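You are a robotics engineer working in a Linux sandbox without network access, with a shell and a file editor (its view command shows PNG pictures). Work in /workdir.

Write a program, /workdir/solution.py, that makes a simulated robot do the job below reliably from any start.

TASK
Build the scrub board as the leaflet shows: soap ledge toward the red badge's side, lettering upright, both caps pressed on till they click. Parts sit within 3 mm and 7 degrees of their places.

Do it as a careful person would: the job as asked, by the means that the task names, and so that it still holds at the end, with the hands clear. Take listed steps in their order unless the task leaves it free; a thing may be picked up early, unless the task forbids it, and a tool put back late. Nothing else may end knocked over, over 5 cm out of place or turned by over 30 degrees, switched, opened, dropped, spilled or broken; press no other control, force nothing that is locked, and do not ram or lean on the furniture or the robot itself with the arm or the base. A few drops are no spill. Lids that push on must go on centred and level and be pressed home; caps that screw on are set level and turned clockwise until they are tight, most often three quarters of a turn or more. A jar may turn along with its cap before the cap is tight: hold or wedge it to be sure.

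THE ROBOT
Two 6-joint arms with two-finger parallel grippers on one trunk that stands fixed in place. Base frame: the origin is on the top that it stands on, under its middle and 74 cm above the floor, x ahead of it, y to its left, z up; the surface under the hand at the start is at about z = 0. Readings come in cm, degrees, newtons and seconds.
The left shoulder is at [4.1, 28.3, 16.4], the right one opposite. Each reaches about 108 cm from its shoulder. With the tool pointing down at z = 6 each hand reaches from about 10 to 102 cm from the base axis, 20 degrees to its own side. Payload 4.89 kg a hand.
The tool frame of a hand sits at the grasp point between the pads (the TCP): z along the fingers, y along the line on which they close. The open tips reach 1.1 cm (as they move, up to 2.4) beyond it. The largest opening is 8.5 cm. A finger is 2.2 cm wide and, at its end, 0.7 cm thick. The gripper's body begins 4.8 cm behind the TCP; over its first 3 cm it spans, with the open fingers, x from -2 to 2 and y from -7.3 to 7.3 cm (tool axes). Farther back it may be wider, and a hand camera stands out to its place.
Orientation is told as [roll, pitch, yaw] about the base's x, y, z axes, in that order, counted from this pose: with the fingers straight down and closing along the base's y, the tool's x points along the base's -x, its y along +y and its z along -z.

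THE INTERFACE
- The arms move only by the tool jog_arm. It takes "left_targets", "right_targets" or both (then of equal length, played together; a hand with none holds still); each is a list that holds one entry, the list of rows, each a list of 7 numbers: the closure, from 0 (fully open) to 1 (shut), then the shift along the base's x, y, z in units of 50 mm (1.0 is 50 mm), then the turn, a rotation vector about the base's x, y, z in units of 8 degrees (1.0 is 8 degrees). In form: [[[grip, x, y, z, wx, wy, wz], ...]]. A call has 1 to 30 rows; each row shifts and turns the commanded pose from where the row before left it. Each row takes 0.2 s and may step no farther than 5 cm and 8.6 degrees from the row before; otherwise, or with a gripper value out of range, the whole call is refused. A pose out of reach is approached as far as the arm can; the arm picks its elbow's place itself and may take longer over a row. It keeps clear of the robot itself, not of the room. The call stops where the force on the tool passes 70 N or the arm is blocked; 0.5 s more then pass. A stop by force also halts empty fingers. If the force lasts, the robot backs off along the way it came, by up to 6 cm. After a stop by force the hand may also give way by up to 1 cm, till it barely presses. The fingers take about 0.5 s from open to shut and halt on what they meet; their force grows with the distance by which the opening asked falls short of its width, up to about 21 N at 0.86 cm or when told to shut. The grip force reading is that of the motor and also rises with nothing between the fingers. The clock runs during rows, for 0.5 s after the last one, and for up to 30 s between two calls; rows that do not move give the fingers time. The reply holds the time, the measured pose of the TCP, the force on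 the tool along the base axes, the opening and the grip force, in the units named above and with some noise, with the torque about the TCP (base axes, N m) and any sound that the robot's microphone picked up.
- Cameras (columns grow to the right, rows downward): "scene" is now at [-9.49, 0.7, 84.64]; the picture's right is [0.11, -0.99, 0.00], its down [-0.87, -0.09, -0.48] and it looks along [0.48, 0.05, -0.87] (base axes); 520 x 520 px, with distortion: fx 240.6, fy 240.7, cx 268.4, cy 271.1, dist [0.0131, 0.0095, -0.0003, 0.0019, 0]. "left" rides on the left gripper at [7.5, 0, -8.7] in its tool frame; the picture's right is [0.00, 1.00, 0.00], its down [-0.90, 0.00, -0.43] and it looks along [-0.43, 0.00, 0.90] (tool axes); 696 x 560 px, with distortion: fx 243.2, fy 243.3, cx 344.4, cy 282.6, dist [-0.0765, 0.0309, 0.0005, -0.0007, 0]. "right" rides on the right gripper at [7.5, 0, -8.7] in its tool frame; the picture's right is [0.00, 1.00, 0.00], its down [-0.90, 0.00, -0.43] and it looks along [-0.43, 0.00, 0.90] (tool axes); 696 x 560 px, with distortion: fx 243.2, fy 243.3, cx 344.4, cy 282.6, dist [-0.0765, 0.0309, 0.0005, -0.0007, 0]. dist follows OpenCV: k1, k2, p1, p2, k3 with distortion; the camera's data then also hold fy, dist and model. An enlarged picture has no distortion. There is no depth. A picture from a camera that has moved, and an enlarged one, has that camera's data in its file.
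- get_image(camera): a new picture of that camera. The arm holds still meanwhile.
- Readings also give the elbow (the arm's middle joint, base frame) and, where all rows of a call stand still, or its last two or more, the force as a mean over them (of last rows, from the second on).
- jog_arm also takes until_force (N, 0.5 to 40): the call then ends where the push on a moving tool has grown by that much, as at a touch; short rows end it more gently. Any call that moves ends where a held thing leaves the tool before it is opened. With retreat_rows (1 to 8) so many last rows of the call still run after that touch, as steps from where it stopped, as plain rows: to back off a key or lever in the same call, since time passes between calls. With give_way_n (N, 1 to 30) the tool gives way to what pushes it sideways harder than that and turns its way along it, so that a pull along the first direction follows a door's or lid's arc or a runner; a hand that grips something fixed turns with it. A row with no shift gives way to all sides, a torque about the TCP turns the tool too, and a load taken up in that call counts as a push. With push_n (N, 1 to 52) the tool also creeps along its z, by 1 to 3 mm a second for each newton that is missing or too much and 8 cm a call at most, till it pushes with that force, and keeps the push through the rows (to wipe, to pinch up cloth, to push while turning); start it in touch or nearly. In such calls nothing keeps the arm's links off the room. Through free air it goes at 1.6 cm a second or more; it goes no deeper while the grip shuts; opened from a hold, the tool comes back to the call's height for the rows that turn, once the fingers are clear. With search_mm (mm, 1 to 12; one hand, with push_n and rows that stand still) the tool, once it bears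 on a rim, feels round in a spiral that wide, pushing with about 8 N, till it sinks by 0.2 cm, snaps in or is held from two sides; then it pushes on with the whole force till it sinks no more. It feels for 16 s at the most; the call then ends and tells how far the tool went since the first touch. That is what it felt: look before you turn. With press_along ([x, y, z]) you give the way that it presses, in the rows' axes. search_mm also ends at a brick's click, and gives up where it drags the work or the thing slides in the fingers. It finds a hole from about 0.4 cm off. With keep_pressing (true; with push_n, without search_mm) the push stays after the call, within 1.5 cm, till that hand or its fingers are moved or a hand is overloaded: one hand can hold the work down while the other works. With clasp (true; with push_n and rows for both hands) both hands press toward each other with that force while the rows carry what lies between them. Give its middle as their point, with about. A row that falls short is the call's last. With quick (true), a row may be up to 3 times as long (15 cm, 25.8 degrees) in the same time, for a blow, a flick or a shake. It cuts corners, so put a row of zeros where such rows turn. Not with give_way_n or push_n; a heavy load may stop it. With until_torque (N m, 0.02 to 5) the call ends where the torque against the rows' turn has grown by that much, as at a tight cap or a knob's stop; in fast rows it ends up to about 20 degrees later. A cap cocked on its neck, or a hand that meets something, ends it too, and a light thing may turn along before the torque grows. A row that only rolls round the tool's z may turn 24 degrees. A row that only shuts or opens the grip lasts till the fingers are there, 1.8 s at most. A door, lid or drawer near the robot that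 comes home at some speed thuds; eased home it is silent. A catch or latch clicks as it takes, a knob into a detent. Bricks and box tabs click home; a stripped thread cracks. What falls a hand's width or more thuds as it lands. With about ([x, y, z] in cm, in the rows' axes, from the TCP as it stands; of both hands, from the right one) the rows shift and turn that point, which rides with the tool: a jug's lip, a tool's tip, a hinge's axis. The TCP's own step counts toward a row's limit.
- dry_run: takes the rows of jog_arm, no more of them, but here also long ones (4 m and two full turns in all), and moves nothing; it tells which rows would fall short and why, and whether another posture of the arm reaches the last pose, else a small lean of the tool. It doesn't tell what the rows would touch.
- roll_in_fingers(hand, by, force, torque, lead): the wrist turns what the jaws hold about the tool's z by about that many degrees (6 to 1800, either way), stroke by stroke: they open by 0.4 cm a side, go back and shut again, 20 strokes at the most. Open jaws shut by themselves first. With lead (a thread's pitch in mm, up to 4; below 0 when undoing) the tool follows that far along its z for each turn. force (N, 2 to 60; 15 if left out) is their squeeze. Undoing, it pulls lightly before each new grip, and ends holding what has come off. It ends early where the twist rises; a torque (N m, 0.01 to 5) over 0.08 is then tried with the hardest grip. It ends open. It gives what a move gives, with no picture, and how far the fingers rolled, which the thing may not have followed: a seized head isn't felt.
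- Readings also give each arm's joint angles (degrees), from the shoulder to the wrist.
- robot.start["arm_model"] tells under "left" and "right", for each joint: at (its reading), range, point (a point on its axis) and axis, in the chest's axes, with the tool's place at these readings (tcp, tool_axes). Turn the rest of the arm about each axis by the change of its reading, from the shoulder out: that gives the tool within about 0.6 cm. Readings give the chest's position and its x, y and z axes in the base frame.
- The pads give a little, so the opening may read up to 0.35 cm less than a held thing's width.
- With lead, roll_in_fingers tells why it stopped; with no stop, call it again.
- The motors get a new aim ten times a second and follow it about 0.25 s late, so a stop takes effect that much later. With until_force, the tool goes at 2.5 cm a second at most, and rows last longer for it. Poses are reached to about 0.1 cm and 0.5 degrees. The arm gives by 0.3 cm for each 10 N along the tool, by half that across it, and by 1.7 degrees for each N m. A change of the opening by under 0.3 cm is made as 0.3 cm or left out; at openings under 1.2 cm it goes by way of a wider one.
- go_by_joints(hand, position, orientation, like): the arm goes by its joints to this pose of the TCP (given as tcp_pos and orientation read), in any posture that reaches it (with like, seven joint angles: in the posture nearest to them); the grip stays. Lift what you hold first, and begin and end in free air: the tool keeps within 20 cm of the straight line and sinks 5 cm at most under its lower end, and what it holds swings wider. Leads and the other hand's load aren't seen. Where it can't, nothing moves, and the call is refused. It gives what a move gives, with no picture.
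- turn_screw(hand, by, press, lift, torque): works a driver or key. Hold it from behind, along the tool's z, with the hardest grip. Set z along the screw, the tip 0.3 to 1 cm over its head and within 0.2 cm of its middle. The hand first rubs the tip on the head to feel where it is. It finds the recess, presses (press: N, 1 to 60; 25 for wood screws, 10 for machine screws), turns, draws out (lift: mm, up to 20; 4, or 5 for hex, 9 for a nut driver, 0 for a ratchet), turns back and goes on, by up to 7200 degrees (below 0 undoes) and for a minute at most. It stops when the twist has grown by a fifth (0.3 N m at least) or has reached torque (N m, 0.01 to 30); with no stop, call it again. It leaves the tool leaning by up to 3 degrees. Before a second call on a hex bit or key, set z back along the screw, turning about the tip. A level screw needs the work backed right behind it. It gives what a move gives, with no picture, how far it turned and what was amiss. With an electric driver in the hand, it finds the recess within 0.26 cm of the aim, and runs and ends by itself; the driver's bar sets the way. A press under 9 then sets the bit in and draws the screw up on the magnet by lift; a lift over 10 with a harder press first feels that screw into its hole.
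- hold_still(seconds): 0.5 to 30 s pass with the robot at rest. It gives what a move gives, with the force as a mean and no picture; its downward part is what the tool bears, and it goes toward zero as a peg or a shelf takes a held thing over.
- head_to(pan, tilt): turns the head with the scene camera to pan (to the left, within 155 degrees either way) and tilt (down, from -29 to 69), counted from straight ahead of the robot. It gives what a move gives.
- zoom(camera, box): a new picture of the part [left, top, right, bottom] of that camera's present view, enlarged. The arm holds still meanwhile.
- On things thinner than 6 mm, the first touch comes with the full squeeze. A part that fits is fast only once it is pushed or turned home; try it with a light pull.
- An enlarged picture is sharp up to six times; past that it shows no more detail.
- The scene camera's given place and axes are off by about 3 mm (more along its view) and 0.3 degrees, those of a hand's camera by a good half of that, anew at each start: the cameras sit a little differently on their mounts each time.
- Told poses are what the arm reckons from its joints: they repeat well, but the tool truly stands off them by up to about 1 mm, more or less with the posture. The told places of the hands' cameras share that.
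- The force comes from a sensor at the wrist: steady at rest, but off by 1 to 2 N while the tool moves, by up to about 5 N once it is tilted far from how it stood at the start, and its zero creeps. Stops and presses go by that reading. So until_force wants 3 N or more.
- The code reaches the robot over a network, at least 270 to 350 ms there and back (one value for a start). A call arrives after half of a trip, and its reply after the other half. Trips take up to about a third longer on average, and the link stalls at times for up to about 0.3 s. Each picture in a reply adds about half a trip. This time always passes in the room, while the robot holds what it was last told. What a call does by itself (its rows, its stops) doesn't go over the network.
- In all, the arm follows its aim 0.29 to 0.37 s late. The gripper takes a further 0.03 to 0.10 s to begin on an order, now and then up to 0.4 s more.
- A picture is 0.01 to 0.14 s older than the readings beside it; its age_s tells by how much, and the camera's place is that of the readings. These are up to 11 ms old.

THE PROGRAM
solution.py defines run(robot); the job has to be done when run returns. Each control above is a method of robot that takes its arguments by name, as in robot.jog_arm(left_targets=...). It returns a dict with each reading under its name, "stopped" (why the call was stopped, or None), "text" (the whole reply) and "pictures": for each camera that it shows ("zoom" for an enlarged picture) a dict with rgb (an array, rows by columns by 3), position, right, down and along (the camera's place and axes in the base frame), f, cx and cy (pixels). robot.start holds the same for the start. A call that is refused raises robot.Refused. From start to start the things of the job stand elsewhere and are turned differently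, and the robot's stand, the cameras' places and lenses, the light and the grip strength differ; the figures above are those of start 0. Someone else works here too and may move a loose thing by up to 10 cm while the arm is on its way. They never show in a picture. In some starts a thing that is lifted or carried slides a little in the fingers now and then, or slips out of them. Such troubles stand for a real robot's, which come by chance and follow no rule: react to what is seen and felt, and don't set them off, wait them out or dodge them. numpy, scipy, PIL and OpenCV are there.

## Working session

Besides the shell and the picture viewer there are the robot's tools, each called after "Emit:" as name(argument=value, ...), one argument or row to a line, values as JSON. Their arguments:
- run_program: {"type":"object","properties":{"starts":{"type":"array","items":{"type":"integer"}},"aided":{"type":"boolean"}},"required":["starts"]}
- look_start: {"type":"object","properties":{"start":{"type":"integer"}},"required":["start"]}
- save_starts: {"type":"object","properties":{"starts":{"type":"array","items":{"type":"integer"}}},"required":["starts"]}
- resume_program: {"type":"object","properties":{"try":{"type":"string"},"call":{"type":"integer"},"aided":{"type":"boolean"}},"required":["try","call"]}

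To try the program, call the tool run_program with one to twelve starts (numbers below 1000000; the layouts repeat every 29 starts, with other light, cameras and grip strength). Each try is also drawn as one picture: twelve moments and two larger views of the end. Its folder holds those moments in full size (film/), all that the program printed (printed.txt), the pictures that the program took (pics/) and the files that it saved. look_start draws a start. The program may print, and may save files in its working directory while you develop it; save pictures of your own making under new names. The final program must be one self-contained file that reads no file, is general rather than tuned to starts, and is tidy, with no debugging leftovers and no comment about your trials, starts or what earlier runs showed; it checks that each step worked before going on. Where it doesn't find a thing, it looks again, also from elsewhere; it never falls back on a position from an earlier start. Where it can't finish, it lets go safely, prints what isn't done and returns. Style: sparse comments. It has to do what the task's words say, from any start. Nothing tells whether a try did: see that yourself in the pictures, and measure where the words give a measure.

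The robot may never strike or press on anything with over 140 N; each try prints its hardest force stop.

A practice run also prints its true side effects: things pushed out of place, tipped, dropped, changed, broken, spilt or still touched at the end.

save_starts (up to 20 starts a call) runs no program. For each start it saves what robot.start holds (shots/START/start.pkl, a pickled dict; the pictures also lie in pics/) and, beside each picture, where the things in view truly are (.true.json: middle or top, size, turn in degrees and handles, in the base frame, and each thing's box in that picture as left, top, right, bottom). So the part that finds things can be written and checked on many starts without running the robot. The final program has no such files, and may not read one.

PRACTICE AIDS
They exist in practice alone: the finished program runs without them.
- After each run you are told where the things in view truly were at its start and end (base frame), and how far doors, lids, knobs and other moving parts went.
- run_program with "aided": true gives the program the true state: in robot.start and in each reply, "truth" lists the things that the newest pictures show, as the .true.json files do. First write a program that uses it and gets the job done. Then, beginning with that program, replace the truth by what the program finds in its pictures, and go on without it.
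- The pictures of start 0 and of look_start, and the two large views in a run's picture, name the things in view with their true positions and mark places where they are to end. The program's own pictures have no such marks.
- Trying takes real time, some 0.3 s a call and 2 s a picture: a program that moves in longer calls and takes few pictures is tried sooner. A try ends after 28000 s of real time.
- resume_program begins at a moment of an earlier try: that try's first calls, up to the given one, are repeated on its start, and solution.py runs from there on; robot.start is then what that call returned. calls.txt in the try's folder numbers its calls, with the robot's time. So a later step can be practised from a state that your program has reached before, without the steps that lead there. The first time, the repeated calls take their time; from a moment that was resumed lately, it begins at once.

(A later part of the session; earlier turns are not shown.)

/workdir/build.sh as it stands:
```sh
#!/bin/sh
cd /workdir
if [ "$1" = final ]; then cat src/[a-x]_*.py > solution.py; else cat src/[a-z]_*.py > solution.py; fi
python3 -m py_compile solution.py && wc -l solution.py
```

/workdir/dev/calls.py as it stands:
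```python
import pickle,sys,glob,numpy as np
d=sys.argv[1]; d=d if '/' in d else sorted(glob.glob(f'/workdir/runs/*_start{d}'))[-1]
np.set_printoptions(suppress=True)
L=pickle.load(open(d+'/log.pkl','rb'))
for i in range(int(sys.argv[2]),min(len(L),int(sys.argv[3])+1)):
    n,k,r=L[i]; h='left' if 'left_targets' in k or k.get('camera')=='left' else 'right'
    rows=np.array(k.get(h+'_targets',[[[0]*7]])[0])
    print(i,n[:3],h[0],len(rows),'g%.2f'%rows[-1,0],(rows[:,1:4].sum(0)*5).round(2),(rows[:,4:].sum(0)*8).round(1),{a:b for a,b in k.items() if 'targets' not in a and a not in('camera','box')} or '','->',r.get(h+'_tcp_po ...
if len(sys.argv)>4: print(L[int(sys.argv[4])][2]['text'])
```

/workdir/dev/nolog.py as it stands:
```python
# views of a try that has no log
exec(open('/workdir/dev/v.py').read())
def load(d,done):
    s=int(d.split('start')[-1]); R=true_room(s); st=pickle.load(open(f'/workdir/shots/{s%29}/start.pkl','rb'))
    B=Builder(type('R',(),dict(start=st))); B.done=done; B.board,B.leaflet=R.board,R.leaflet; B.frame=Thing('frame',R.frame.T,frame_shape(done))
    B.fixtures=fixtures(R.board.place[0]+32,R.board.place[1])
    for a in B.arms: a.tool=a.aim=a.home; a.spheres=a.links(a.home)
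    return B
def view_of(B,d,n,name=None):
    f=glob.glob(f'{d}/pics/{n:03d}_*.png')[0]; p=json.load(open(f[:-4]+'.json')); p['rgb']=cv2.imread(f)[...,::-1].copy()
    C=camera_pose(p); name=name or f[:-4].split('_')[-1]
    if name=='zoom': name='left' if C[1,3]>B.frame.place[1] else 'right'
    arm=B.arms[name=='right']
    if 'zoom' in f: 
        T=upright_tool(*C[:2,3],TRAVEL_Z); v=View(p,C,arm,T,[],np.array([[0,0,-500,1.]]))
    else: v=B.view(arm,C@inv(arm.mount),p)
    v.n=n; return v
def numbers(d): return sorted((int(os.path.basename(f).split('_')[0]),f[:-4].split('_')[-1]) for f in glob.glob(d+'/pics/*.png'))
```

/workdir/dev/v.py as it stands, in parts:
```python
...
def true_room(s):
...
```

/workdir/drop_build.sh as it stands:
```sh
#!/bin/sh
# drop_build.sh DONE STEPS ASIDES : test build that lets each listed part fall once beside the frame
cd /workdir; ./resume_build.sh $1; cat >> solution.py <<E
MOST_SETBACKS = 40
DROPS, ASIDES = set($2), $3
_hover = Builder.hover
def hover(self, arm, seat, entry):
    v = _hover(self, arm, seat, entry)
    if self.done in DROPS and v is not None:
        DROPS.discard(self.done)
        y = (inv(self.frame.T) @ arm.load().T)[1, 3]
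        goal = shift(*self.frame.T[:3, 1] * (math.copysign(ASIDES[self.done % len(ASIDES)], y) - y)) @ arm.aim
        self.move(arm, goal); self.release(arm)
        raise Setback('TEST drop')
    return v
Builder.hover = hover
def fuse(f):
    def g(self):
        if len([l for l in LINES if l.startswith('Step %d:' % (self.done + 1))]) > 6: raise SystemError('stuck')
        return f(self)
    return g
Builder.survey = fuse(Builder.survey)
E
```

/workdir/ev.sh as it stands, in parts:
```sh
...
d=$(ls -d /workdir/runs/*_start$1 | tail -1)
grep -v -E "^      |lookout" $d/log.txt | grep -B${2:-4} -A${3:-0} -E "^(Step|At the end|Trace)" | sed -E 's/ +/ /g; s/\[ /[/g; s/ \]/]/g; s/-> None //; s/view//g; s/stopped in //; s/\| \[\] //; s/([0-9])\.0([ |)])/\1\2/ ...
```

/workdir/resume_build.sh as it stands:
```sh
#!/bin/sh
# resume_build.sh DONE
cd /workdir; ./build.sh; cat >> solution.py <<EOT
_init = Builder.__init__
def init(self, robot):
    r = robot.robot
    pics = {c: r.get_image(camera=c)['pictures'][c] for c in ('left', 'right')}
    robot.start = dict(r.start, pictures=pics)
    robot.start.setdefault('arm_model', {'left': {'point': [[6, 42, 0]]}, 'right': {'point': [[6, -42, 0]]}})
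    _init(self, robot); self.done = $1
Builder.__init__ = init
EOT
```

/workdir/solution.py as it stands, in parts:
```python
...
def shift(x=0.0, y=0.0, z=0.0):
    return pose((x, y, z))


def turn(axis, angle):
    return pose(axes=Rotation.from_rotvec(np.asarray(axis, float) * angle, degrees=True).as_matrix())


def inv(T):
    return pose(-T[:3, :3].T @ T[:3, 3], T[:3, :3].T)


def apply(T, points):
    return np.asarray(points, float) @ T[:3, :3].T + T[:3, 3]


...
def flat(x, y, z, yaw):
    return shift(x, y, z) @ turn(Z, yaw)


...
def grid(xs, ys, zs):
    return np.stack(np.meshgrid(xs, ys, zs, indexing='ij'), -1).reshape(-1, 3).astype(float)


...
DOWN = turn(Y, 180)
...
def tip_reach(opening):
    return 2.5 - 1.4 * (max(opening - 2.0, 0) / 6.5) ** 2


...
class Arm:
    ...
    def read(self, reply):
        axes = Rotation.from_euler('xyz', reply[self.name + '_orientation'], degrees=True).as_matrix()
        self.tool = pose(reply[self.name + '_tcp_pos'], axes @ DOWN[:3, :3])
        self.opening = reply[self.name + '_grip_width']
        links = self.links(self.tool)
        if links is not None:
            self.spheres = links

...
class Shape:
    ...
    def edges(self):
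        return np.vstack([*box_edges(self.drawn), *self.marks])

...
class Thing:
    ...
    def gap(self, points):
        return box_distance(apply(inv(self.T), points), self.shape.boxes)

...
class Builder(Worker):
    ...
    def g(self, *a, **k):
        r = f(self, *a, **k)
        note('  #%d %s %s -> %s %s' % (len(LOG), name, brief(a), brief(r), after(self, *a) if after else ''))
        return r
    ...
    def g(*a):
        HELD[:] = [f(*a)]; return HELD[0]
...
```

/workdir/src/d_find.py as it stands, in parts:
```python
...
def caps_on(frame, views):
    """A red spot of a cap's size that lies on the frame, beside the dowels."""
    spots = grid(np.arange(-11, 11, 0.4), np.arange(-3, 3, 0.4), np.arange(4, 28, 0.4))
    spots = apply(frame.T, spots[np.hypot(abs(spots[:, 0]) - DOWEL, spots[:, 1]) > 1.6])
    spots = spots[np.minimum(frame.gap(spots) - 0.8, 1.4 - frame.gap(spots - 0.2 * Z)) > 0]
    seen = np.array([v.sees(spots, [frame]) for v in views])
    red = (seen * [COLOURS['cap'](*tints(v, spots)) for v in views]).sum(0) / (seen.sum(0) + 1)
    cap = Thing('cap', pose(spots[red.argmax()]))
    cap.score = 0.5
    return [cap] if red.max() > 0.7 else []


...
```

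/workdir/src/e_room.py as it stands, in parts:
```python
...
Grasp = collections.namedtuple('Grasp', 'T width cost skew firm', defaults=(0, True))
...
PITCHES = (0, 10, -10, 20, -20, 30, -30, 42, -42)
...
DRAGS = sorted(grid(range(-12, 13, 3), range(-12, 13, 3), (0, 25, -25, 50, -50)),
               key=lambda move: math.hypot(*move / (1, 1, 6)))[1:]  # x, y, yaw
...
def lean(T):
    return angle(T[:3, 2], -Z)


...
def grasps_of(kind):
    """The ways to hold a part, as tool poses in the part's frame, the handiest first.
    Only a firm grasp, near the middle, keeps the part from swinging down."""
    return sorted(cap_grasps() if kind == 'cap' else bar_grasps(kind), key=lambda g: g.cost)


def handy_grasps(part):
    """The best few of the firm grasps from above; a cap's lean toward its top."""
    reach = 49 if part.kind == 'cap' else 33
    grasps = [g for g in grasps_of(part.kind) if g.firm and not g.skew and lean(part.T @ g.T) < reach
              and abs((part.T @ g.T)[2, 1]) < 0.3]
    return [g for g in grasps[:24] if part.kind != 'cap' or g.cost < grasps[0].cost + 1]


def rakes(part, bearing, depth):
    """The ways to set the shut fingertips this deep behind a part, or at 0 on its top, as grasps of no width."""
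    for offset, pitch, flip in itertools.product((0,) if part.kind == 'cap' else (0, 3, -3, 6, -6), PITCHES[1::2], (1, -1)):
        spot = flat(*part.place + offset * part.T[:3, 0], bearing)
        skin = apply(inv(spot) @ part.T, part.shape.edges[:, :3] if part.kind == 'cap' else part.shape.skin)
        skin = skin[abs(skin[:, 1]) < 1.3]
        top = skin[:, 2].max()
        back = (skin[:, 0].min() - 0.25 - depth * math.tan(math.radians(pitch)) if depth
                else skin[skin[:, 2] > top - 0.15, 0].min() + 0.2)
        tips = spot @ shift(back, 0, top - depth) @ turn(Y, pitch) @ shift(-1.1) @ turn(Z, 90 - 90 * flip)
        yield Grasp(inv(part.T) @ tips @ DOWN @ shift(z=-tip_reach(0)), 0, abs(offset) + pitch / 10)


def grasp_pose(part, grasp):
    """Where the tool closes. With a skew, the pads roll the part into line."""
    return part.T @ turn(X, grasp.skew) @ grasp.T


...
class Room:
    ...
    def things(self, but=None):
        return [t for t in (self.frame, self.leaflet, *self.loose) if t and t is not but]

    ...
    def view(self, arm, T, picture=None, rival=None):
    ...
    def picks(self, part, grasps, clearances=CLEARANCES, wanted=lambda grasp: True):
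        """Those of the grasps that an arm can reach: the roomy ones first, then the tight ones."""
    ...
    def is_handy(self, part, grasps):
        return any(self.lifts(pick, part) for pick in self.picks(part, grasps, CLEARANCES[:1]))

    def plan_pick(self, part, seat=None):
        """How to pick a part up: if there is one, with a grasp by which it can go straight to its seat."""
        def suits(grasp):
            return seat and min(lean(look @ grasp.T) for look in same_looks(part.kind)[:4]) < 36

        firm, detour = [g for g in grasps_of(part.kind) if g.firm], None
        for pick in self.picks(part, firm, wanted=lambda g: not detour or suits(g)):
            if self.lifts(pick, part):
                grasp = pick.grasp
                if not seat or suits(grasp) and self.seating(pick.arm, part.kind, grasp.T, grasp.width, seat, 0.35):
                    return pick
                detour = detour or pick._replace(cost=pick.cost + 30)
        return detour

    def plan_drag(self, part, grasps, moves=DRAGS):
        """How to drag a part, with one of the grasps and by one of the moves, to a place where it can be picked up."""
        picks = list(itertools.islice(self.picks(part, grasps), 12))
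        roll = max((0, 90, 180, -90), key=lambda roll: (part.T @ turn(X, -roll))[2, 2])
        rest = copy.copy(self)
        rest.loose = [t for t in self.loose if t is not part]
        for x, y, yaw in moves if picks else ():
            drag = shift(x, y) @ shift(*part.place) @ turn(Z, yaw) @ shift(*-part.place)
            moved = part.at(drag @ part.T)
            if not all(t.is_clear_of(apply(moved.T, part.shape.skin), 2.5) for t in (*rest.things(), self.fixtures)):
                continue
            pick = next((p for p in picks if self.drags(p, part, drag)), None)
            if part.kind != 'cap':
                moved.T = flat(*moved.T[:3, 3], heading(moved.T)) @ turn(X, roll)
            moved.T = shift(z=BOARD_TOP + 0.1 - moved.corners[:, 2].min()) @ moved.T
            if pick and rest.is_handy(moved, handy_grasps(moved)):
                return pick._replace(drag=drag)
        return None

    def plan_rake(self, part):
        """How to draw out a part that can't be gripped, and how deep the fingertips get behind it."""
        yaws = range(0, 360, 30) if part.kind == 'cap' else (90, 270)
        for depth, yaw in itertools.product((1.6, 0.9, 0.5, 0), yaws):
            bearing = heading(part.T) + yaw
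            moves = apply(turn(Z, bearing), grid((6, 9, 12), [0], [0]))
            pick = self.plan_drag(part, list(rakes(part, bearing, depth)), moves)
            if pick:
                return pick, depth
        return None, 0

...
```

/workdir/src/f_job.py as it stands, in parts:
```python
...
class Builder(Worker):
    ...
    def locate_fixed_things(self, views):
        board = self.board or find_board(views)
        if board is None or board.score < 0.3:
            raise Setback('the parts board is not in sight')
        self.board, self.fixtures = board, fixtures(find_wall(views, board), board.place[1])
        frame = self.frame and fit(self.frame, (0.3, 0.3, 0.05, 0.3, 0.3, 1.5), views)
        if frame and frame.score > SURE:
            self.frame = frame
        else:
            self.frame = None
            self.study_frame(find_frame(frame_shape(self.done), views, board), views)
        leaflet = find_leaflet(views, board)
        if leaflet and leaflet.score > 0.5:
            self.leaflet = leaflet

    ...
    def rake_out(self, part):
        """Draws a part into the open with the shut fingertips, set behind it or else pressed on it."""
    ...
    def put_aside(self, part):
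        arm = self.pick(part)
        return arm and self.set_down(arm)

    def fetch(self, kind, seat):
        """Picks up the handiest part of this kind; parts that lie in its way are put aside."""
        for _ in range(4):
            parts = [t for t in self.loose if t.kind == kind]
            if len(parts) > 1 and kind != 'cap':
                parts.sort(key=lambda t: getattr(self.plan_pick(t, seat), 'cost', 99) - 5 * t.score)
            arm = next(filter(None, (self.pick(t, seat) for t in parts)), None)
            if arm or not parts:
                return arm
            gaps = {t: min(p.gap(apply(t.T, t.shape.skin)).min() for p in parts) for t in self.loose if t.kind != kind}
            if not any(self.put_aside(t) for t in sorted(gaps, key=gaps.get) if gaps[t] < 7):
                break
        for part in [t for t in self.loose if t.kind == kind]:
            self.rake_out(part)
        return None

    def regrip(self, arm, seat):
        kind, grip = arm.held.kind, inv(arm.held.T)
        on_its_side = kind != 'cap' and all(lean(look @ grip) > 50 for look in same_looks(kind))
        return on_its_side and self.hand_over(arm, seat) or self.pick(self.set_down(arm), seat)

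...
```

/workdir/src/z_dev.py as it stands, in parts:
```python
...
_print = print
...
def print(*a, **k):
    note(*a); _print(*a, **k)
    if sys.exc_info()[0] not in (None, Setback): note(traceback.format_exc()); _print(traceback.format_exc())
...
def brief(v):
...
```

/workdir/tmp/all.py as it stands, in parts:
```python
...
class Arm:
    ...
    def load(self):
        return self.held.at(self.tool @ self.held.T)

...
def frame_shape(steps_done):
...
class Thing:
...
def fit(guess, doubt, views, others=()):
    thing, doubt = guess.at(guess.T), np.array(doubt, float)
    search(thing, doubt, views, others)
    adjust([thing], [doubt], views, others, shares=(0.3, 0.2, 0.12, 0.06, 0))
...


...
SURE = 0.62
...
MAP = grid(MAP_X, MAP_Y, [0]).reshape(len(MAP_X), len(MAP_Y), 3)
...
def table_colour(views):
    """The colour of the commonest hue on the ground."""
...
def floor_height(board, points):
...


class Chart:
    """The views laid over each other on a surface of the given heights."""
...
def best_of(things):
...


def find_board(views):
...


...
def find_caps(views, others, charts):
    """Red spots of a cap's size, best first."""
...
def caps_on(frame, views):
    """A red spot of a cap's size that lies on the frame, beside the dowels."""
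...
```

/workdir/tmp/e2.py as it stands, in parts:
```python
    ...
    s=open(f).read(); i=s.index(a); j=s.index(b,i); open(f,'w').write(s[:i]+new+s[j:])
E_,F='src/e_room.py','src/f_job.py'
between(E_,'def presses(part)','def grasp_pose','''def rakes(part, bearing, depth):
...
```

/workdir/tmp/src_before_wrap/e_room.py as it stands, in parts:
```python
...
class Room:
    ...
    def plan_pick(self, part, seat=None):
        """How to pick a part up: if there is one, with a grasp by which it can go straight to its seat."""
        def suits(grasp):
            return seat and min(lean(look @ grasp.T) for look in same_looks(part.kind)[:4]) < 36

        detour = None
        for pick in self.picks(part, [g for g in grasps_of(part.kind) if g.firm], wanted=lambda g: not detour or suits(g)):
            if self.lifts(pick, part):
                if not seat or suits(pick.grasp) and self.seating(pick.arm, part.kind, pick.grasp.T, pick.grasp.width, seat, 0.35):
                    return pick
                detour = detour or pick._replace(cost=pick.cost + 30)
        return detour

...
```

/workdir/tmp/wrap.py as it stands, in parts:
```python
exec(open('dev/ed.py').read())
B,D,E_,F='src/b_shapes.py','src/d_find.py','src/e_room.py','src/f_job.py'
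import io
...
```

```bash
cd /workdir; grep -E "lower|thud|^Step|plan_rake|set_down| take " runs/032_start1014/log.txt | sed -E 's/ +/ /g; s/\[view.*//; s/G\[[^]]*\]//; s/\| \[\] //; s/stopped in //; s/-?0\.0([ |)])/0\1/g' | grep -v " take " | cut -c1-135 | head -64; echo; for d in runs/02[238]*; do grep -h " lower " $d/log.txt | grep True | sed -E 's/.*\), ([0-9.]+), .*/\1/' | sort -n | tail -1; done | sort -n | uniq -c | tr '\n' ' '
```

```text
 #48 t=135 | ['heard: thud'] | z 33.45 F [0.0, -0.5, -0.3]
Step 1: TEST drop.
 #109 lower [left, (0.00 0.00 4.50|180 0 0), 9.30, 20.75] -> True 
 #109 t=282 | ['heard: thud'] | z 16.61 F [0.0, -0.3, -0.1]
 #128 t=337 | ['heard: thud'] | z 33.50 F [-0.1, -0.1, 0.2]
Step 2: TEST drop.
 #178 plan_set_down [left] -> (59.04 26.89 3.26|-89.9 -0.6 179.5) 
Step 2: the frame is no longer where it was.
 #198 plan_set_down [right] -> (37.30 -38.00 2.77|180 0.6 179.8) 
 #268 lower [right, (0.00 0.00 6.50|180 0 0), 7.50, 18.75] -> True 
 #288 t=752 | ['heard: thud'] | z 33.40 F [0.6, -0.5, 0.3]
Step 3: TEST drop.
 #339 plan_set_down [left] -> (20.00 21.06 2.63|89.6 -23.2 -179.8) 
 #366 lower [left, (0.00 0.00 8.50|0 0 0), 8.70, 16.75] -> True 
 #388 plan_set_down [left] -> (20.03 18.45 2.95|90.1 -15.4 179.2) 
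 #409 plan_set_down [right] -> (37.26 -38.01 2.60|180 0.1 -179.5) 
 #419 plan_rake [zinc 0.76 (41.24 2.32 3.18|89.6 0.1 -0.3)] -> [[left, , 2.00, 4.30, (6.00 -0.04 0.00|0 0 0)], 0] 
Step 4: the zinc had to be raked out.
 #478 t=1255 | ['heard: thud'] | z 33.52 F [0.1, -0.8, 0.5]
Step 4: TEST drop.
 #533 plan_set_down [right] -> (32.72 -24.14 3.66|0 -0.1 179.3) 
 #543 plan_rake [zinc 0.71 (42.85 2.16 3.21|89.2 0 -0.2)] -> [[left, , 1.30, 5.14, (6.00 -0.08 0.00|0 0 0)], 1.60] 
Step 4: the zinc had to be raked out.
 #620 lower [right, (0.00 0.00 10.50|180 0 0), 3.30, 14.75] -> True 
 #639 t=1691 | ['heard: thud'] | z 33.54 F [-0.6, 0.5, -0.4]
Step 5: TEST drop.
 #700 lower [left, (0.00 0.00 12.50|180 0 0), 1.20, 12.75] -> True 
 #719 t=1916 | ['heard: thud, thud'] | z 33.52 F [0.6, -0.8, -0.3]
Step 6: TEST drop.
 #791 lower [right, (0.00 0.00 14.50|0 0 0), 0.00, 10.75] -> True 
 #801 plan_rake [wood 0.74 (41.05 2.61 3.23|83.3 0.1 -0.3)] -> [[left, , 2.00, 7.27, (8.94 -1.04 0.00|0 0 0)], 0] 
Step 7: the wood had to be raked out.
 #846 plan_rake [wood 0.59 (42.30 2.46 2.84|82.7 -1.5 89.6)] -> [[left, , 0.90, 16.82, (8.93 -1.14 0.00|0 0 0)], 0.90] 
Step 7: the wood had to be raked out.
 #914 t=2476 | ['heard: thud'] | z 33.47 F [-0.9, 0.5, -0.4]
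Step 7: TEST drop.
 #967 plan_set_down [left] -> (35.02 24.99 3.98|89.9 0.2 -179.7) 
 #976 plan_rake [wood 0.77 (33.89 2.50 3.22|88.5 0 0.3)] -> [[left, , 0.90, 11.21, (-6.00 0.15 0.00|0 0 0)], 0.50] 
Step 7: the wood had to be raked out.
 #1038 lower [left, (0.00 0.00 16.50|180 0 0), 0.00, 8.75] -> True 
Step 8: TEST drop.
 #1109 plan_set_down [left] -> (32.86 36.99 4.15|0.1 3.9 -180) 
 #1119 plan_rake [ledge 0.70 (43.68 4.61 1.63|-107.6 0 -171.3)] -> [[left, , 2.00, 2.85, (5.72 -1.81 0.00|0 0 0)], 1.60] 
Step 8: the ledge had to be raked out.
Step 8: the ledge is not seen well in the hand.
 #1182 plan_set_down [right] -> (37.19 -24.09 3.22|-179.3 -0.9 -179.7) 
 #1266 lower [right, (0.00 0.00 18.20|0 0 0), 0.00, 6.75] -> True 
 #1286 t=3488 | ['heard: thud'] | z 33.50 F [0.4, -0.1, -0.1]
Step 9: TEST drop.
 #1325 plan_rake [panel 0.71 (32.85 2.06 4.42|88.9 -0.1 -0.6)] -> [[left, , 1.30, 6.22, (-6.00 0.12 0.00|0 0 0)], 1.60] 
Step 9: the panel had to be raked out.
 #1374 plan_rake [panel 0.59 (29.56 1.94 1.99|-92.6 4.2 88.3)] -> [None, 0] 
Step 9: no panel can be picked up.
 #1412 plan_rake [panel 0.63 (29.59 1.91 1.89|-92.7 4.2 89.7)] -> [None, 0] 
Step 9: no panel can be picked up.
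 #1454 plan_rake [panel 0.61 (29.57 1.93 1.91|-92.7 4.4 89.4)] -> [None, 0] 
Step 9: no panel can be picked up.
 #1492 plan_rake [panel 0.59 (29.56 1.97 1.97|-92.7 4.1 87.6)] -> [None, 0] 
Step 9: no panel can be picked up.
 #1534 plan_rake [panel 0.60 (29.56 1.93 1.98|-92.7 4.1 88.4)] -> [None, 0] 
Step 9: no panel can be picked up.

     30 9.30       6 9.60 
```

```bash
cd /workdir; cat > tmp/e3.py <<'E'
def rep(f,a,b):
    s=open(f).read(); assert s.count(a)==1,(f,a,s.count(a)); open(f,'w').write(s.replace(a,b))
def between(f,a,b,new):
    s=open(f).read(); i=s.index(a); j=s.index(b,i); open(f,'w').write(s[:i]+new+s[j:])
E_,F='src/e_room.py','src/f_job.py'
between(E_,'def rakes(part','def grasp_pose','''def firm_grasps(part):
    return [g for g in grasps_of(part.kind) if g.firm]


def rakes(part, bearing, depth):
    """The ways to set the shut fingertips this deep behind a part, or at 0 on its top, as grasps of no width."""
    outline, offsets = (part.shape.edges[:, :3], [0]) if part.kind == 'cap' else (part.shape.skin, (0, 3, -3, 6, -6))
    for offset, pitch, flip in itertools.product(offsets, PITCHES[1::2], (0, 180)):
        spot = flat(*part.place + offset * part.T[:3, 0], bearing)
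        points = apply(inv(spot) @ part.T, outline)
        ahead, _, heights = points[abs(points[:, 1]) < 1.3].T
        top = ahead[heights > heights.max() - 0.15]
        behind = ahead.min() - 0.25 - depth * math.tan(math.radians(pitch))
        for x in [behind] if depth else (top.min() + 0.2, top.max() - 0.2):
            tips = spot @ shift(x, 0, heights.max() - depth) @ turn(Y, pitch) @ shift(-1.1) @ turn(Z, flip)
            T = inv(part.T) @ tips @ DOWN @ shift(z=-tip_reach(0))
            yield Grasp(T, 0, abs(offset) + pitch / 10 + 5 * (x > top.mean()))


''')
rep(E_,'''    grasps = [g for g in grasps_of(part.kind) if g.firm and not g.skew and lean(part.T @ g.T) < reach
              and abs((part.T @ g.T)[2, 1]) < 0.3]''','''    grasps = [g for g in firm_grasps(part)
              if not g.skew and lean(part.T @ g.T) < reach and abs((part.T @ g.T)[2, 1]) < 0.3]''')
s=open(E_).read(); blk='''def firm_grasps(part):
    return [g for g in grasps_of(part.kind) if g.firm]


'''
s=s.replace(blk,'').replace('def handy_grasps(part):',blk+'def handy_grasps(part):'); open(E_,'w').write(s)
rep(E_,'''        firm, detour = [g for g in grasps_of(part.kind) if g.firm], None
        for pick in self.picks(part, firm, wanted''','''        detour = None
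        for pick in self.picks(part, firm_grasps(part), wanted''')
rep(E_,"def plan_drag(self, part, grasps, moves=DRAGS):","def plan_drag(self, part, grasps, moves=DRAGS, next_grasps=handy_grasps):")
rep(E_,"rest.is_handy(moved, handy_grasps(moved))","rest.is_handy(moved, next_grasps(moved))")
rep(E_,"grid((6, 9, 12), [0], [0])","grid((6, 9, 3, 12), [0], [0])")
rep(E_,"list(rakes(part, bearing, depth)), moves)","list(rakes(part, bearing, depth)), moves, firm_grasps)")
between(F,'''            gaps = {t: min(''','    def regrip','''            parts = [t for t in self.loose if t.kind == kind]
            if not self.clear_around(parts, 0, 7):
                for part in parts:
                    self.rake_out(part)
                if not self.clear_around(parts, 7, 14):
                    break
        return None

    def clear_around(self, parts, near, far):
        """Puts one part of another kind aside that lies so far from these. Tells whether there was one."""
        gaps = {t: max(min(p.gap(apply(t.T, t.shape.skin)).min() for p in parts), 0)
                for t in self.loose if t.kind != parts[0].kind}
        return any(self.put_aside(t) for t in sorted(gaps, key=gaps.get) if near <= gaps[t] < far)

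''')
E
python3 tmp/e3.py; ./build.sh final; awk 'length>120{print NR": "$0}' solution.py; sed -n '/def fetch/,/def regrip/p' src/f_job.py | head -20; awk -F'#' '{n=$2+0} n>=165 && n<=200' runs/032_start1014/log.txt | sed -E 's/ +/ /g; s/\[view[^]]*\]//g' | cut -c1-175 | head -16
```

```text
1900 solution.py
    def fetch(self, kind, seat):
        """Picks up the handiest part of this kind; parts that lie in its way are put aside."""
        for _ in range(4):
            parts = [t for t in self.loose if t.kind == kind]
            if len(parts) > 1 and kind != 'cap':
                parts.sort(key=lambda t: getattr(self.plan_pick(t, seat), 'cost', 99) - 5 * t.score)
            arm = next(filter(None, (self.pick(t, seat) for t in parts)), None)
            if arm or not parts:
                return arm
            parts = [t for t in self.loose if t.kind == kind]
            if not self.clear_around(parts, 0, 7):
                for part in parts:
                    self.rake_out(part)
                if not self.clear_around(parts, 7, 14):
                    break
        return None

    def clear_around(self, parts, near, far):
        """Puts one part of another kind aside that lies so far from these. Tells whether there was one."""
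        gaps = {t: max(min(p.gap(apply(t.T, t.shape.skin)).min() for p in parts), 0)
 #167 inspect [panel 0.72 (48.07 25.15 3.15|89.9 0.0 0.4)] -> [panel 0.68 (48.17 25.13 3.03|90.0 0.1 0.0), ] 
 #167 survey [] -> None 
 #171 inspect [zinc 0.79 (33.48 2.93 3.09|85.8 0.1 0.1)] -> [zinc 0.72 (33.46 2.93 3.20|86.0 0.1 -0.2), ] 
 #176 take [left, zinc 0.72 (33.46 2.93 3.20|86.0 0.1 -0.2), G[(-2.30 0.00 1.95|-0.0 0.0 180.0) w1.3 c0.0], 2.20, ] -> None open 1.33 last 0.72
 #178 hold  zinc 0.67 (1.86 0.02 2.28|0.2 -0.6 -179.5) F 0.77 (37.23 2.94 0.90|-90.8 -0.1 0.0)
 #178 plan_set_down [left] -> (59.04 26.89 3.26|-89.9 -0.6 179.5) 
 #184 put_aside [zinc 0.79 (33.48 2.93 3.09|85.8 0.1 0.1)] -> zinc 0.00 (59.01 25.00 0.97|-90.1 0.1 0.1) 
 #189 inspect [zinc 0.71 (31.87 -19.31 1.78|89.9 0.1 0.1)] -> [zinc 0.72 (32.23 -19.85 1.75|89.5 0.0 -0.0), ] 
 #194 take [right, zinc 0.72 (32.23 -19.85 1.75|89.5 0.0 -0.0), G[(2.30 0.00 1.95|180.0 0.0 180.0) w1.3 c0.0], 3.30, ] -> None open 1.27 last 0.66
 #196 hold  zinc 0.65 (2.32 -0.01 1.75|-179.9 -0.6 179.8) F 0.77 (37.23 2.94 0.90|-90.8 -0.1 0.0)
 #198 plan_set_down [right] -> (37.30 -38.00 2.77|180.0 0.6 179.8) 
 #199 t=542 stopped in row 9 (right hand): force | [] | z 2.89 F [0.0, 0.4, -0.6]
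```

```bash
cd /workdir; python3 dev/calls.py 1014 172 184 | grep jog | sed -E 's/ +/ /g; s/stopped in.*/STOP/' | cut -c1-150; grep -E "^  #(16[0-9]|15[0-9]) " -A3 runs/032_start1014/log.txt | grep -E "^      (board|frame)" | head -3;  grep -E "^      (board|frame)" runs/032_start1014/log.txt | grep frame | cut -c13-50 | tr '\n' ';' | sed -E 's/0\.[0-9]+ \(//g; s/ [-0-9.]+ [-0-9.]+\)//g'
```

```text
173 jog l 3 g0.74 [-0.05 -0.03 -2.52] [ 0. -0.8 0. ] -> [33.2, 0.64, 8.67] [1.0, -0.1, -94.1] F [0.3, 0.2, 0.8] w 2.16 
174 jog l 9 g0.74 [ 0.06 -0.01 -3.5 ] [-0. -0. 0.] {'until_force': 5} -> [33.34, 0.62, 5.12] [1.0, -0.2, -94.0] F [0.6, 0.4, 0.7] w 2.16 
175 jog l 3 g1.00 [0. 0. 0.] [0. 0. 0.] -> [33.35, 0.62, 5.13] [1.0, -0.2, -94.0] F [0.5, 0.1, 0.7] w 1.33 
176 jog l 12 g1.00 [ 0. 0. 28.36] [0. 0. 0.] -> [33.32, 0.64, 33.49] [1.0, -0.2, -94.0] F [0.5, 0.3, -0.8] w 1.27 
178 jog l 30 g1.00 [ 25.77 26.24 -16.48] [ -1.1 2.7 184.1] -> [59.03, 26.82, 16.96] [0.4, 0.5, 90.1] F [0.4, 0.5, -0.2] w 1.27 
179 jog l 5 g1.00 [ 0. 0. -11.77] [0. 0. 0.] -> [59.02, 26.84, 5.26] [0.4, 0.5, 90.1] F [0.3, 0.3, 0.0] w 1.27 
180 jog l 9 g1.00 [ 0. 0. -2.1] [0. 0. 0.] {'until_force': 3} -> [59.05, 26.88, 3.23] [0.4, 0.5, 90.1] F [0.6, 0.1, 0.2] w 1.27 
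181 jog l 3 g0.66 [0. 0. 0.] [0. 0. 0.] -> [59.04, 26.88, 3.23] [0.4, 0.5, 90.1] F [0.4, 0.2, 0.8] w 2.89 
182 jog l 5 g0.66 [0.03 0.04 4. ] [0. 0. 0.] -> [59.04, 26.92, 7.22] [0.4, 0.5, 90.1] F [0.4, 0.1, -0.1] w 2.89 
183 jog l 11 g0.66 [ 0. 0. 26.34] [0. 0. 0.] -> [59.07, 26.91, 33.54] [0.4, 0.5, 90.1] F [0.3, 0.5, -0.1] w 2.89 
184 jog l 15 g0.66 [-21.08 18.09 0. ] [ 0.2 -0.9 -90.1] -> [38.0, 44.98, 33.45] [0.2, 0.0, 0.2] F [0.8, 0.6, 0.5] w 2.89 
      board 0.75 (37.08 2.90 -0.01|-90.1 -0.0 0.0)
      frame 0.77 (37.23 2.94 0.90|-90.8 -0.1 0.0)
37.10 2.90 0.89|-90.0;37.09 2.90 0.90|-90.0;37.23 2.94 0.90|-90.8;37.74 2.31 0.91|-91.3;37.77 2.31 0.91|-91.3;37.75 2.32 0.92|-91.3;37.76 2.31 0.91|-91.3;37.76 2.31 0.92|-91.3;37.78 2.31 0.92|-91.3;37.75 2.31 0.90|-91.3;37.78 2.31 0.90|-91.3;37.74 2.31 0.91|-91.3;37.76 2.32 0.91|-91.3;37.76 2.31 0.91|-91.3;37.78 2.31 0.90|-91.3;37.75 2.31 0.90|-91.3;37.78 2.31 0.89|-91.3;37.73 2.31 0.90|-91.3;37.78 2.31 0.91|-91.3;37.75 2.30 0.92|-91.3;37.78 2.31 0.90|-91.3;37.75 2.30 0.91|-91.3;37.78 2.31 0.90|-91.3;
```

```bash
cd /workdir; python3 - <<'E'
def rep(f,a,b):
    s=open(f).read(); assert s.count(a)==1,(f,a,s.count(a)); open(f,'w').write(s.replace(a,b))
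rep('src/f_job.py','''        board = self.board or find_board(views)
''','''        known = self.board and fit(self.board, (0.3, 0.3, 0.01, 0.01, 0.01, 0.5), views)
        board = known if known and known.score > SURE else best_of(filter(None, (known, find_board(views))))
''')
E
python3 - <<'E'
exec(open('/workdir/dev/r.py').read())
d='/workdir/runs/032_start1014'; L=pickle.load(open(d+'/log.pkl','rb'))
files=sorted(glob.glob(d+'/pics/*.png'),key=lambda f:int(os.path.basename(f).split('_')[0]))
pos={}
for f in files[:140]: pos.setdefault(tuple(np.round(json.load(open(f[:-4]+'.json'))['position'],2)),f)
R=true_room(1014); R.frame=Thing('frame',R.frame.T,frame_shape(1))
for i in range(160,196):
    n,k,r=L[i]
    for a in R.arms:
        if a.name+'_tcp_pos' in r: a.read(r)
    for c,p in r['pictures'].items():
        f=pos.get(tuple(np.round(p['position'],2))); q=json.load(open(f[:-4]+'.json')); q['rgb']=cv2.imread(f)[...,::-1].copy()
        a=R.arms[k['camera']=='right']; v=R.view(a,a.tool,q)
        b=fit(R.board,(0.5,0.5,0.01,0.01,0.01,0.7),[v]); t=fit(R.frame,(0.5,0.5,0.02,0.1,0.1,1),[v])
        if i>166: _print(i,k['camera'],brief(b),brief(t))
E
```

```text
168 left board 0.43 (37.11 3.00 -0.00|-90.3 0.0 0.0) frame 0.66 (37.27 2.83 0.89|-90.5 0.2 -0.1)
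170 left board 0.34 (37.29 3.00 -0.00|-89.9 -0.0 0.0) frame 0.61 (37.29 2.75 0.87|-90.5 -0.1 0.3)
172 left board 0.35 (36.91 3.00 -0.00|-89.8 -0.0 -0.0) frame 0.58 (37.25 2.90 0.87|-91.0 0.1 -0.1)
177 left board 0.34 (37.62 3.50 -0.00|-90.2 0.0 -0.0) frame 0.42 (37.51 2.95 0.90|-90.1 0.0 0.0)
186 right board 0.76 (37.57 2.31 -0.00|-90.5 0.0 -0.0) frame 0.00 (36.10 4.00 0.86|-92.0 -0.2 -0.2)
188 right board 0.74 (37.55 2.38 -0.01|-90.5 0.0 -0.0) frame 0.68 (37.58 2.45 0.90|-90.7 0.0 -0.0)
190 right board 0.73 (37.45 2.34 0.00|-90.3 -0.0 -0.0) frame 0.81 (37.45 2.39 0.92|-89.9 -0.1 -0.0)
195 right board 0.68 (37.57 2.28 -0.00|-90.5 0.0 -0.0) frame 0.58 (37.52 2.22 0.90|-90.4 -0.0 0.1)
```

```bash
cd /workdir; ./drop_build.sh 8 "(9,10,11)" "(5,4,3,5,4)"; sed -n '1330,1340p' runs/032_start1014/calls.txt | tr '\n' ';'
```

```text
1990 solution.py
1330 3595.0 s jog_arm;1331 3598.6 s jog_arm;1332 3602.0 s jog_arm;1333 3603.8 s jog_arm;1334 3606.6 s jog_arm;1335 3610.1 s jog_arm;1336 3610.4 s get_image;1337 3613.0 s jog_arm;1338 3613.3 s get_image;1339 3615.9 s jog_arm;1340 3616.2 s get_image;
```

Emit:
resume_program(
  try="032_start1014",
  call=1340,
)

```text
start 1014: the program ran to its end; ended at 4697 s after 494 calls; force stops 0; side effects: wb slat3 was dropped, not set down; wb slat2 was dropped, not set down; picture: runs/033_start1014/film.png
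truly, at the start (base frame, cm): scrub board frame middle [37.1, 3.0, 14.0], turned -90.0 degrees; zinc slat middle [25.8, 30.4, 1.9], turned 66.0 degrees; zinc slat middle [31.9, -19.2, 1.9], turned -90.0 degrees; zinc slat middle [37.1, 25.2, 1.9], turned -90.0 degrees; zinc slat middle [26.3, -19.2, 1.9], turned -90.0 degrees; wooden slat middle [31.7, 25.2, 1.9], turned -90.0 degrees; wooden slat middle [37.5, -19.2, 1.9], turned -90.0 degrees; wooden slat middle [42.7, 27.5, 1.9], turned -96.0 degrees; soap ledge middle [45.4, -19.2, 1.9], turned -90.0 degrees; head panel middle [48.1, 25.2, 3.1], turned -90.0 degrees; crown rail middle [18.2, -4.9, 0.7], turned -83.0 degrees; dowel cap middle [27.3, 3.8, 2.0], turned -92.0 degrees; dowel cap middle [47.9, 3.5, 2.0], turned 3.0 degrees; scrub board leaflet middle [64.0, -27.7, 13.3], turned -90.0 degrees; filter board middle [60.0, -2.0, 68.5], turned -90.0 degrees; scrubber parts board middle [37.1, 3.0, 0.9], turned -90.0 degrees
truly, at the end (base frame, cm): scrub board frame middle [37.8, 2.4, 14.0], turned -91.0 degrees; zinc slat middle [37.7, 2.4, 9.5], turned -91.0 degrees; zinc slat middle [37.8, 2.4, 7.5], turned -91.0 degrees; zinc slat middle [37.7, 2.4, 11.5], turned 89.0 degrees; zinc slat middle [37.8, 2.4, 5.5], turned -91.0 degrees; wooden slat middle [37.8, 2.4, 13.5], turned -91.0 degrees; wooden slat middle [37.7, 2.4, 15.5], turned -91.0 degrees; soap ledge middle [36.6, 2.4, 19.4], turned -91.0 degrees; head panel middle [37.8, 2.4, 22.1], turned 89.0 degrees; crown rail middle [37.8, 2.4, 25.2], turned -91.0 degrees; dowel cap middle [37.6, -6.7, 27.0], turned -169.0 degrees; dowel cap middle [32.5, -6.5, 3.4], turned -52.0 degrees; folded orange t-shirt middle [35.1, 64.0, 3.1], turned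 -89.0 degrees; folded orange t-shirt middle [36.1, 64.4, 1.0], turned -91.0 degrees; scrub board leaflet middle [64.0, -27.7, 13.3], turned -90.0 degrees; black peg middle [60.7, 59.0, 0.8], turned -82.0 degrees
Step 9: the panel had to be raked out.
Step 10: TEST drop.
Step 11: TEST drop.
Step 12: no cap can be picked up.
Step 12: no cap can be picked up.
Step 12: no cap can be picked up.
Step 12: no cap can be picked up.
Step 12: no cap can be picked up.
Step 12: no cap can be picked up.
Step 12: no cap can be picked up.
Traceback (most recent call last):
  File "solution.py", line 1983, in run
    try: _run(Recorder(robot))
         ~~~~^^^^^^^^^^^^^^^^^
  File "solution.py", line 1895, in run
    builder.build()
    ~~~~~~~~~~~~~^^
  File "solution.py", line 1879, in build
    self.survey()
    ~~~~~~~~~~~^^
  File "solution.py", line 2014, in g
    if len([l for l in LINES if l.startswith('Step %d:' % (self.done + 1))]) > 6: raise SystemError('stuck')
                                                                                  ^^^^^^^^^^^^^^^^^^^^^^^^^^
SystemError: stuck

Traceback (most recent call last):
  File "solution.py", line 1983, in run
    try: _run(Recorder(robot))
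         ~~~~^^^^^^^^^^^^^^^^^
  File "solution.py", line 1895, in run
    builder.build()
    ~~~~~~~~~~~~~^^
  File "solution.py", line 1879, in build
    self.survey()
    ~~~~~~~~~~~^^
  File "solution.py", line 2014, in g
    if len([l for l in LINES if l.startswith('Step %d:' % (self.done + 1))]) > 6: raise SystemError('stuck')
                                                                                  ^^^^^^^^^^^^^^^^^^^^^^^^^^
SystemError: stuck

cpu 129 MB 609
```

```bash
cd /workdir; grep -A14 "Step 11: TEST" runs/033_start1014/log.txt | grep -E "cap|survey" | sed -E 's/ +/ /g' | cut -c1-150 | head -5; tail -32 runs/033_start1014/log.txt | grep -E "cap|survey" | sed -E 's/ +/ /g' | cut -c1-150 | head -5; python3 - <<'E'
exec(open('/workdir/dev/nolog.py').read())
d='runs/033_start1014'; N=numbers(d); 
last=[n for n,c in N if c in('left','right')][-16:]
B=load(d,11); B.frame.T=flat(37.77,2.31,0.9,-91.3); B.board.T=flat(37.6,2.4,0,-90.5)
V=[view_of(B,d,n) for n in last]
for a in B.arms: a.grey=table_colour([v for v in V if v.arm is a])
fixed=B.things(); charts=functools.cache(lambda height: Chart(V, floor_height(B.board, MAP) + height, fixed))
print([(t.place,t.score) for t in find_caps(V,fixed,charts)+caps_on(B.frame,V)])
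E
```

```text
 #252 survey [] -> None 
 cap 0.99 (35.00 25.00 1.50|0.0 0.0 0.0)
 #259 inspect [cap 0.99 (35.00 25.00 1.50|0.0 0.0 0.0)] -> [cap 0.83 (35.05 25.01 1.94|-0.0 0.1 -0.3), [view99, view100, view101]] 
 #264 take [left, cap 0.83 (35.05 25.01 1.94|-0.0 0.1 -0.3), G[(-0.00 0.00 1.95|180.0 0.0 180.0) w2.2 c0.0], 4.20, [view99, view100, view101]] -> None
 #266 hold [view103] cap 0.70 (0.09 -0.06 2.01|180.0 0.2 -179.9) F 0.75 (37.75 2.31 0.99|-91.3 -0.1 -0.0)
Step 12: no cap can be picked up.
 self.survey()
 self.survey()
[]
```

```bash
cd /workdir; python3 - <<'E'
def rep(f,a,b):
    s=open(f).read(); assert s.count(a)==1,(f,a,s.count(a)); open(f,'w').write(s.replace(a,b))
rep('src/d_find.py','''    spots = grid(np.arange(-11, 11, 0.4), np.arange(-3, 3, 0.4), np.arange(4, 28, 0.4))
''','''    spots = np.vstack([grid(np.arange(-x, x, 0.4), np.arange(-y, y, 0.4), np.arange(low, high, 0.4))
                       for x, y, low, high in ((11.6, 7.4, 1.1, 4), (11, 3, 4, 28))])
''')
rep('src/d_find.py','that lies on the frame, beside the dowels.','that lies on the frame or against its feet, off the dowels.')
E
python3 - <<'E'
exec(open('/workdir/dev/nolog.py').read())
d='runs/033_start1014'; N=numbers(d); 
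last=[n for n,c in N if c in('left','right')][-16:]
B=load(d,11); B.frame.T=flat(37.77,2.31,0.9,-91.3); B.board.T=flat(37.6,2.4,0,-90.5)
V=[view_of(B,d,n) for n in last]
for a in B.arms: a.grey=table_colour([v for v in V if v.arm is a])
t0=time.time(); print([(t.place,t.score) for t in caps_on(B.frame,V)],time.time()-t0)
# false alarms on first surveys
for d in sorted(glob.glob('runs/029_*')):
    B=load(d,0); V=[view_of(B,d,n) for n,c in numbers(d) if n>0 and c in('left','right')][:8] if 0 else [view_of(B,d,n) for n in [n for n,c in numbers(d) if n>0 and c in('left','right')][:8]]
    for a in B.arms: a.grey=table_colour([v for v in V if v.arm is a])
    print(d[-4:],[apply(inv(B.frame.T),t.place) for t in caps_on(B.frame,V)],end='; ')
E
./drop_build.sh 11 "(11,)" "(5,4,3,5,4)"; wc -l runs/033_start1014/calls.txt; grep -n "Step 12" -B3 runs/033_start1014/log.txt | grep "#" | head -2 | cut -c1-40
```

```text
[(array([31.78, -5.96,  3.6 ]), 0.5)] 2.245457887649536
1012 []; 1013 []; 1014 []; 1015 []; 1016 []; 1017 []; 1018 []; 1019 []; 1020 []; 1021 []; 1022 []; 1023 []; 1991 solution.py
1834 runs/033_start1014/calls.txt
79-  #281 t=4262 stopped in row 10 (left
80-  #282 t=4265  | ['heard: snap'] | z 
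```

Emit:
resume_program(
  try="033_start1014",
  call=1632,
)

```text
start 1014: the program ran to its end; ended at 4537 s after 127 calls; force stops 0; side effects: wb slat3 was dropped, not set down; wb slat2 was dropped, not set down; picture: runs/034_start1014/film.png
truly, at the start (base frame, cm): scrub board frame middle [37.1, 3.0, 14.0], turned -90.0 degrees; zinc slat middle [25.8, 30.4, 1.9], turned 66.0 degrees; zinc slat middle [31.9, -19.2, 1.9], turned -90.0 degrees; zinc slat middle [37.1, 25.2, 1.9], turned -90.0 degrees; zinc slat middle [26.3, -19.2, 1.9], turned -90.0 degrees; wooden slat middle [31.7, 25.2, 1.9], turned -90.0 degrees; wooden slat middle [37.5, -19.2, 1.9], turned -90.0 degrees; wooden slat middle [42.7, 27.5, 1.9], turned -96.0 degrees; soap ledge middle [45.4, -19.2, 1.9], turned -90.0 degrees; head panel middle [48.1, 25.2, 3.1], turned -90.0 degrees; crown rail middle [18.2, -4.9, 0.7], turned -83.0 degrees; dowel cap middle [27.3, 3.8, 2.0], turned -92.0 degrees; dowel cap middle [47.9, 3.5, 2.0], turned 3.0 degrees; scrub board leaflet middle [64.0, -27.7, 13.3], turned -90.0 degrees; filter board middle [60.0, -2.0, 68.5], turned -90.0 degrees; scrubber parts board middle [37.1, 3.0, 0.9], turned -90.0 degrees
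truly, at the end (base frame, cm): scrub board frame middle [37.8, 2.4, 14.0], turned -91.0 degrees; zinc slat middle [37.7, 2.4, 9.5], turned -91.0 degrees; zinc slat middle [37.8, 2.4, 7.5], turned -91.0 degrees; zinc slat middle [37.7, 2.4, 11.5], turned 89.0 degrees; zinc slat middle [37.8, 2.4, 5.5], turned -91.0 degrees; wooden slat middle [37.8, 2.4, 13.5], turned -91.0 degrees; wooden slat middle [37.7, 2.4, 17.5], turned 89.0 degrees; wooden slat middle [37.7, 2.4, 15.5], turned -91.0 degrees; soap ledge middle [36.6, 2.4, 19.4], turned -91.0 degrees; head panel middle [37.8, 2.4, 22.1], turned 89.0 degrees; crown rail middle [37.8, 2.4, 25.2], turned -91.0 degrees; dowel cap middle [37.6, -6.7, 27.0], turned -169.0 degrees; dowel cap middle [38.0, 11.6, 27.0], turned -22.0 degrees; folded orange t-shirt middle [35.1, 64.0, 3.1], turned -89.0 degrees; folded orange t-shirt middle [36.1, 64.4, 1.0], turned -91.0 degrees; scrub board leaflet middle [64.0, -27.7, 13.3], turned -90.0 degrees
Step 12: TEST drop.
The scrub board is built.
cpu 30 MB 547
```

```bash
cd /workdir && ls && cat build.sh drop_build.sh && wc -l src/*.py && ls runs | tail -8
```

```text
__pycache__
_m.py
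build.sh
dev
drop_build.sh
ev.sh
lg.sh
m2.py
meas.py
mont.py
pics
resume_build.sh
runs
shots
solution.py
src
start0
tab.py
tab2.py
tab3.py
tmp
#!/bin/sh
cd /workdir
if [ "$1" = final ]; then cat src/[a-x]_*.py > solution.py; else cat src/[a-z]_*.py > solution.py; fi
python3 -m py_compile solution.py && wc -l solution.py
#!/bin/sh
# drop_build.sh DONE STEPS ASIDES : test build that lets each listed part fall once beside the frame
cd /workdir; ./resume_build.sh $1; cat >> solution.py <<E
MOST_SETBACKS = 40
DROPS, ASIDES = set($2), $3
_hover = Builder.hover
def hover(self, arm, seat, entry):
    v = _hover(self, arm, seat, entry)
    if self.done in DROPS and v is not None:
        DROPS.discard(self.done)
        y = (inv(self.frame.T) @ arm.load().T)[1, 3]
        goal = shift(*self.frame.T[:3, 1] * (math.copysign(ASIDES[self.done % len(ASIDES)], y) - y)) @ arm.aim
        self.move(arm, goal); self.release(arm)
        raise Setback('TEST drop')
    return v
Builder.hover = hover
def fuse(f):
    def g(self):
        if len([l for l in LINES if l.startswith('Step %d:' % (self.done + 1))]) > 6: raise SystemError('stuck')
        return f(self)
    return g
Builder.survey = fuse(Builder.survey)
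E
  240 src/a_base.py
  149 src/b_shapes.py
  175 src/c_vision.py
  365 src/d_find.py
  397 src/e_room.py
  576 src/f_job.py
   89 src/z_dev.py
 1991 total
029_start1021
029_start1022
029_start1023
030_start1021
031_start1021
032_start1014
033_start1014
034_start1014
```

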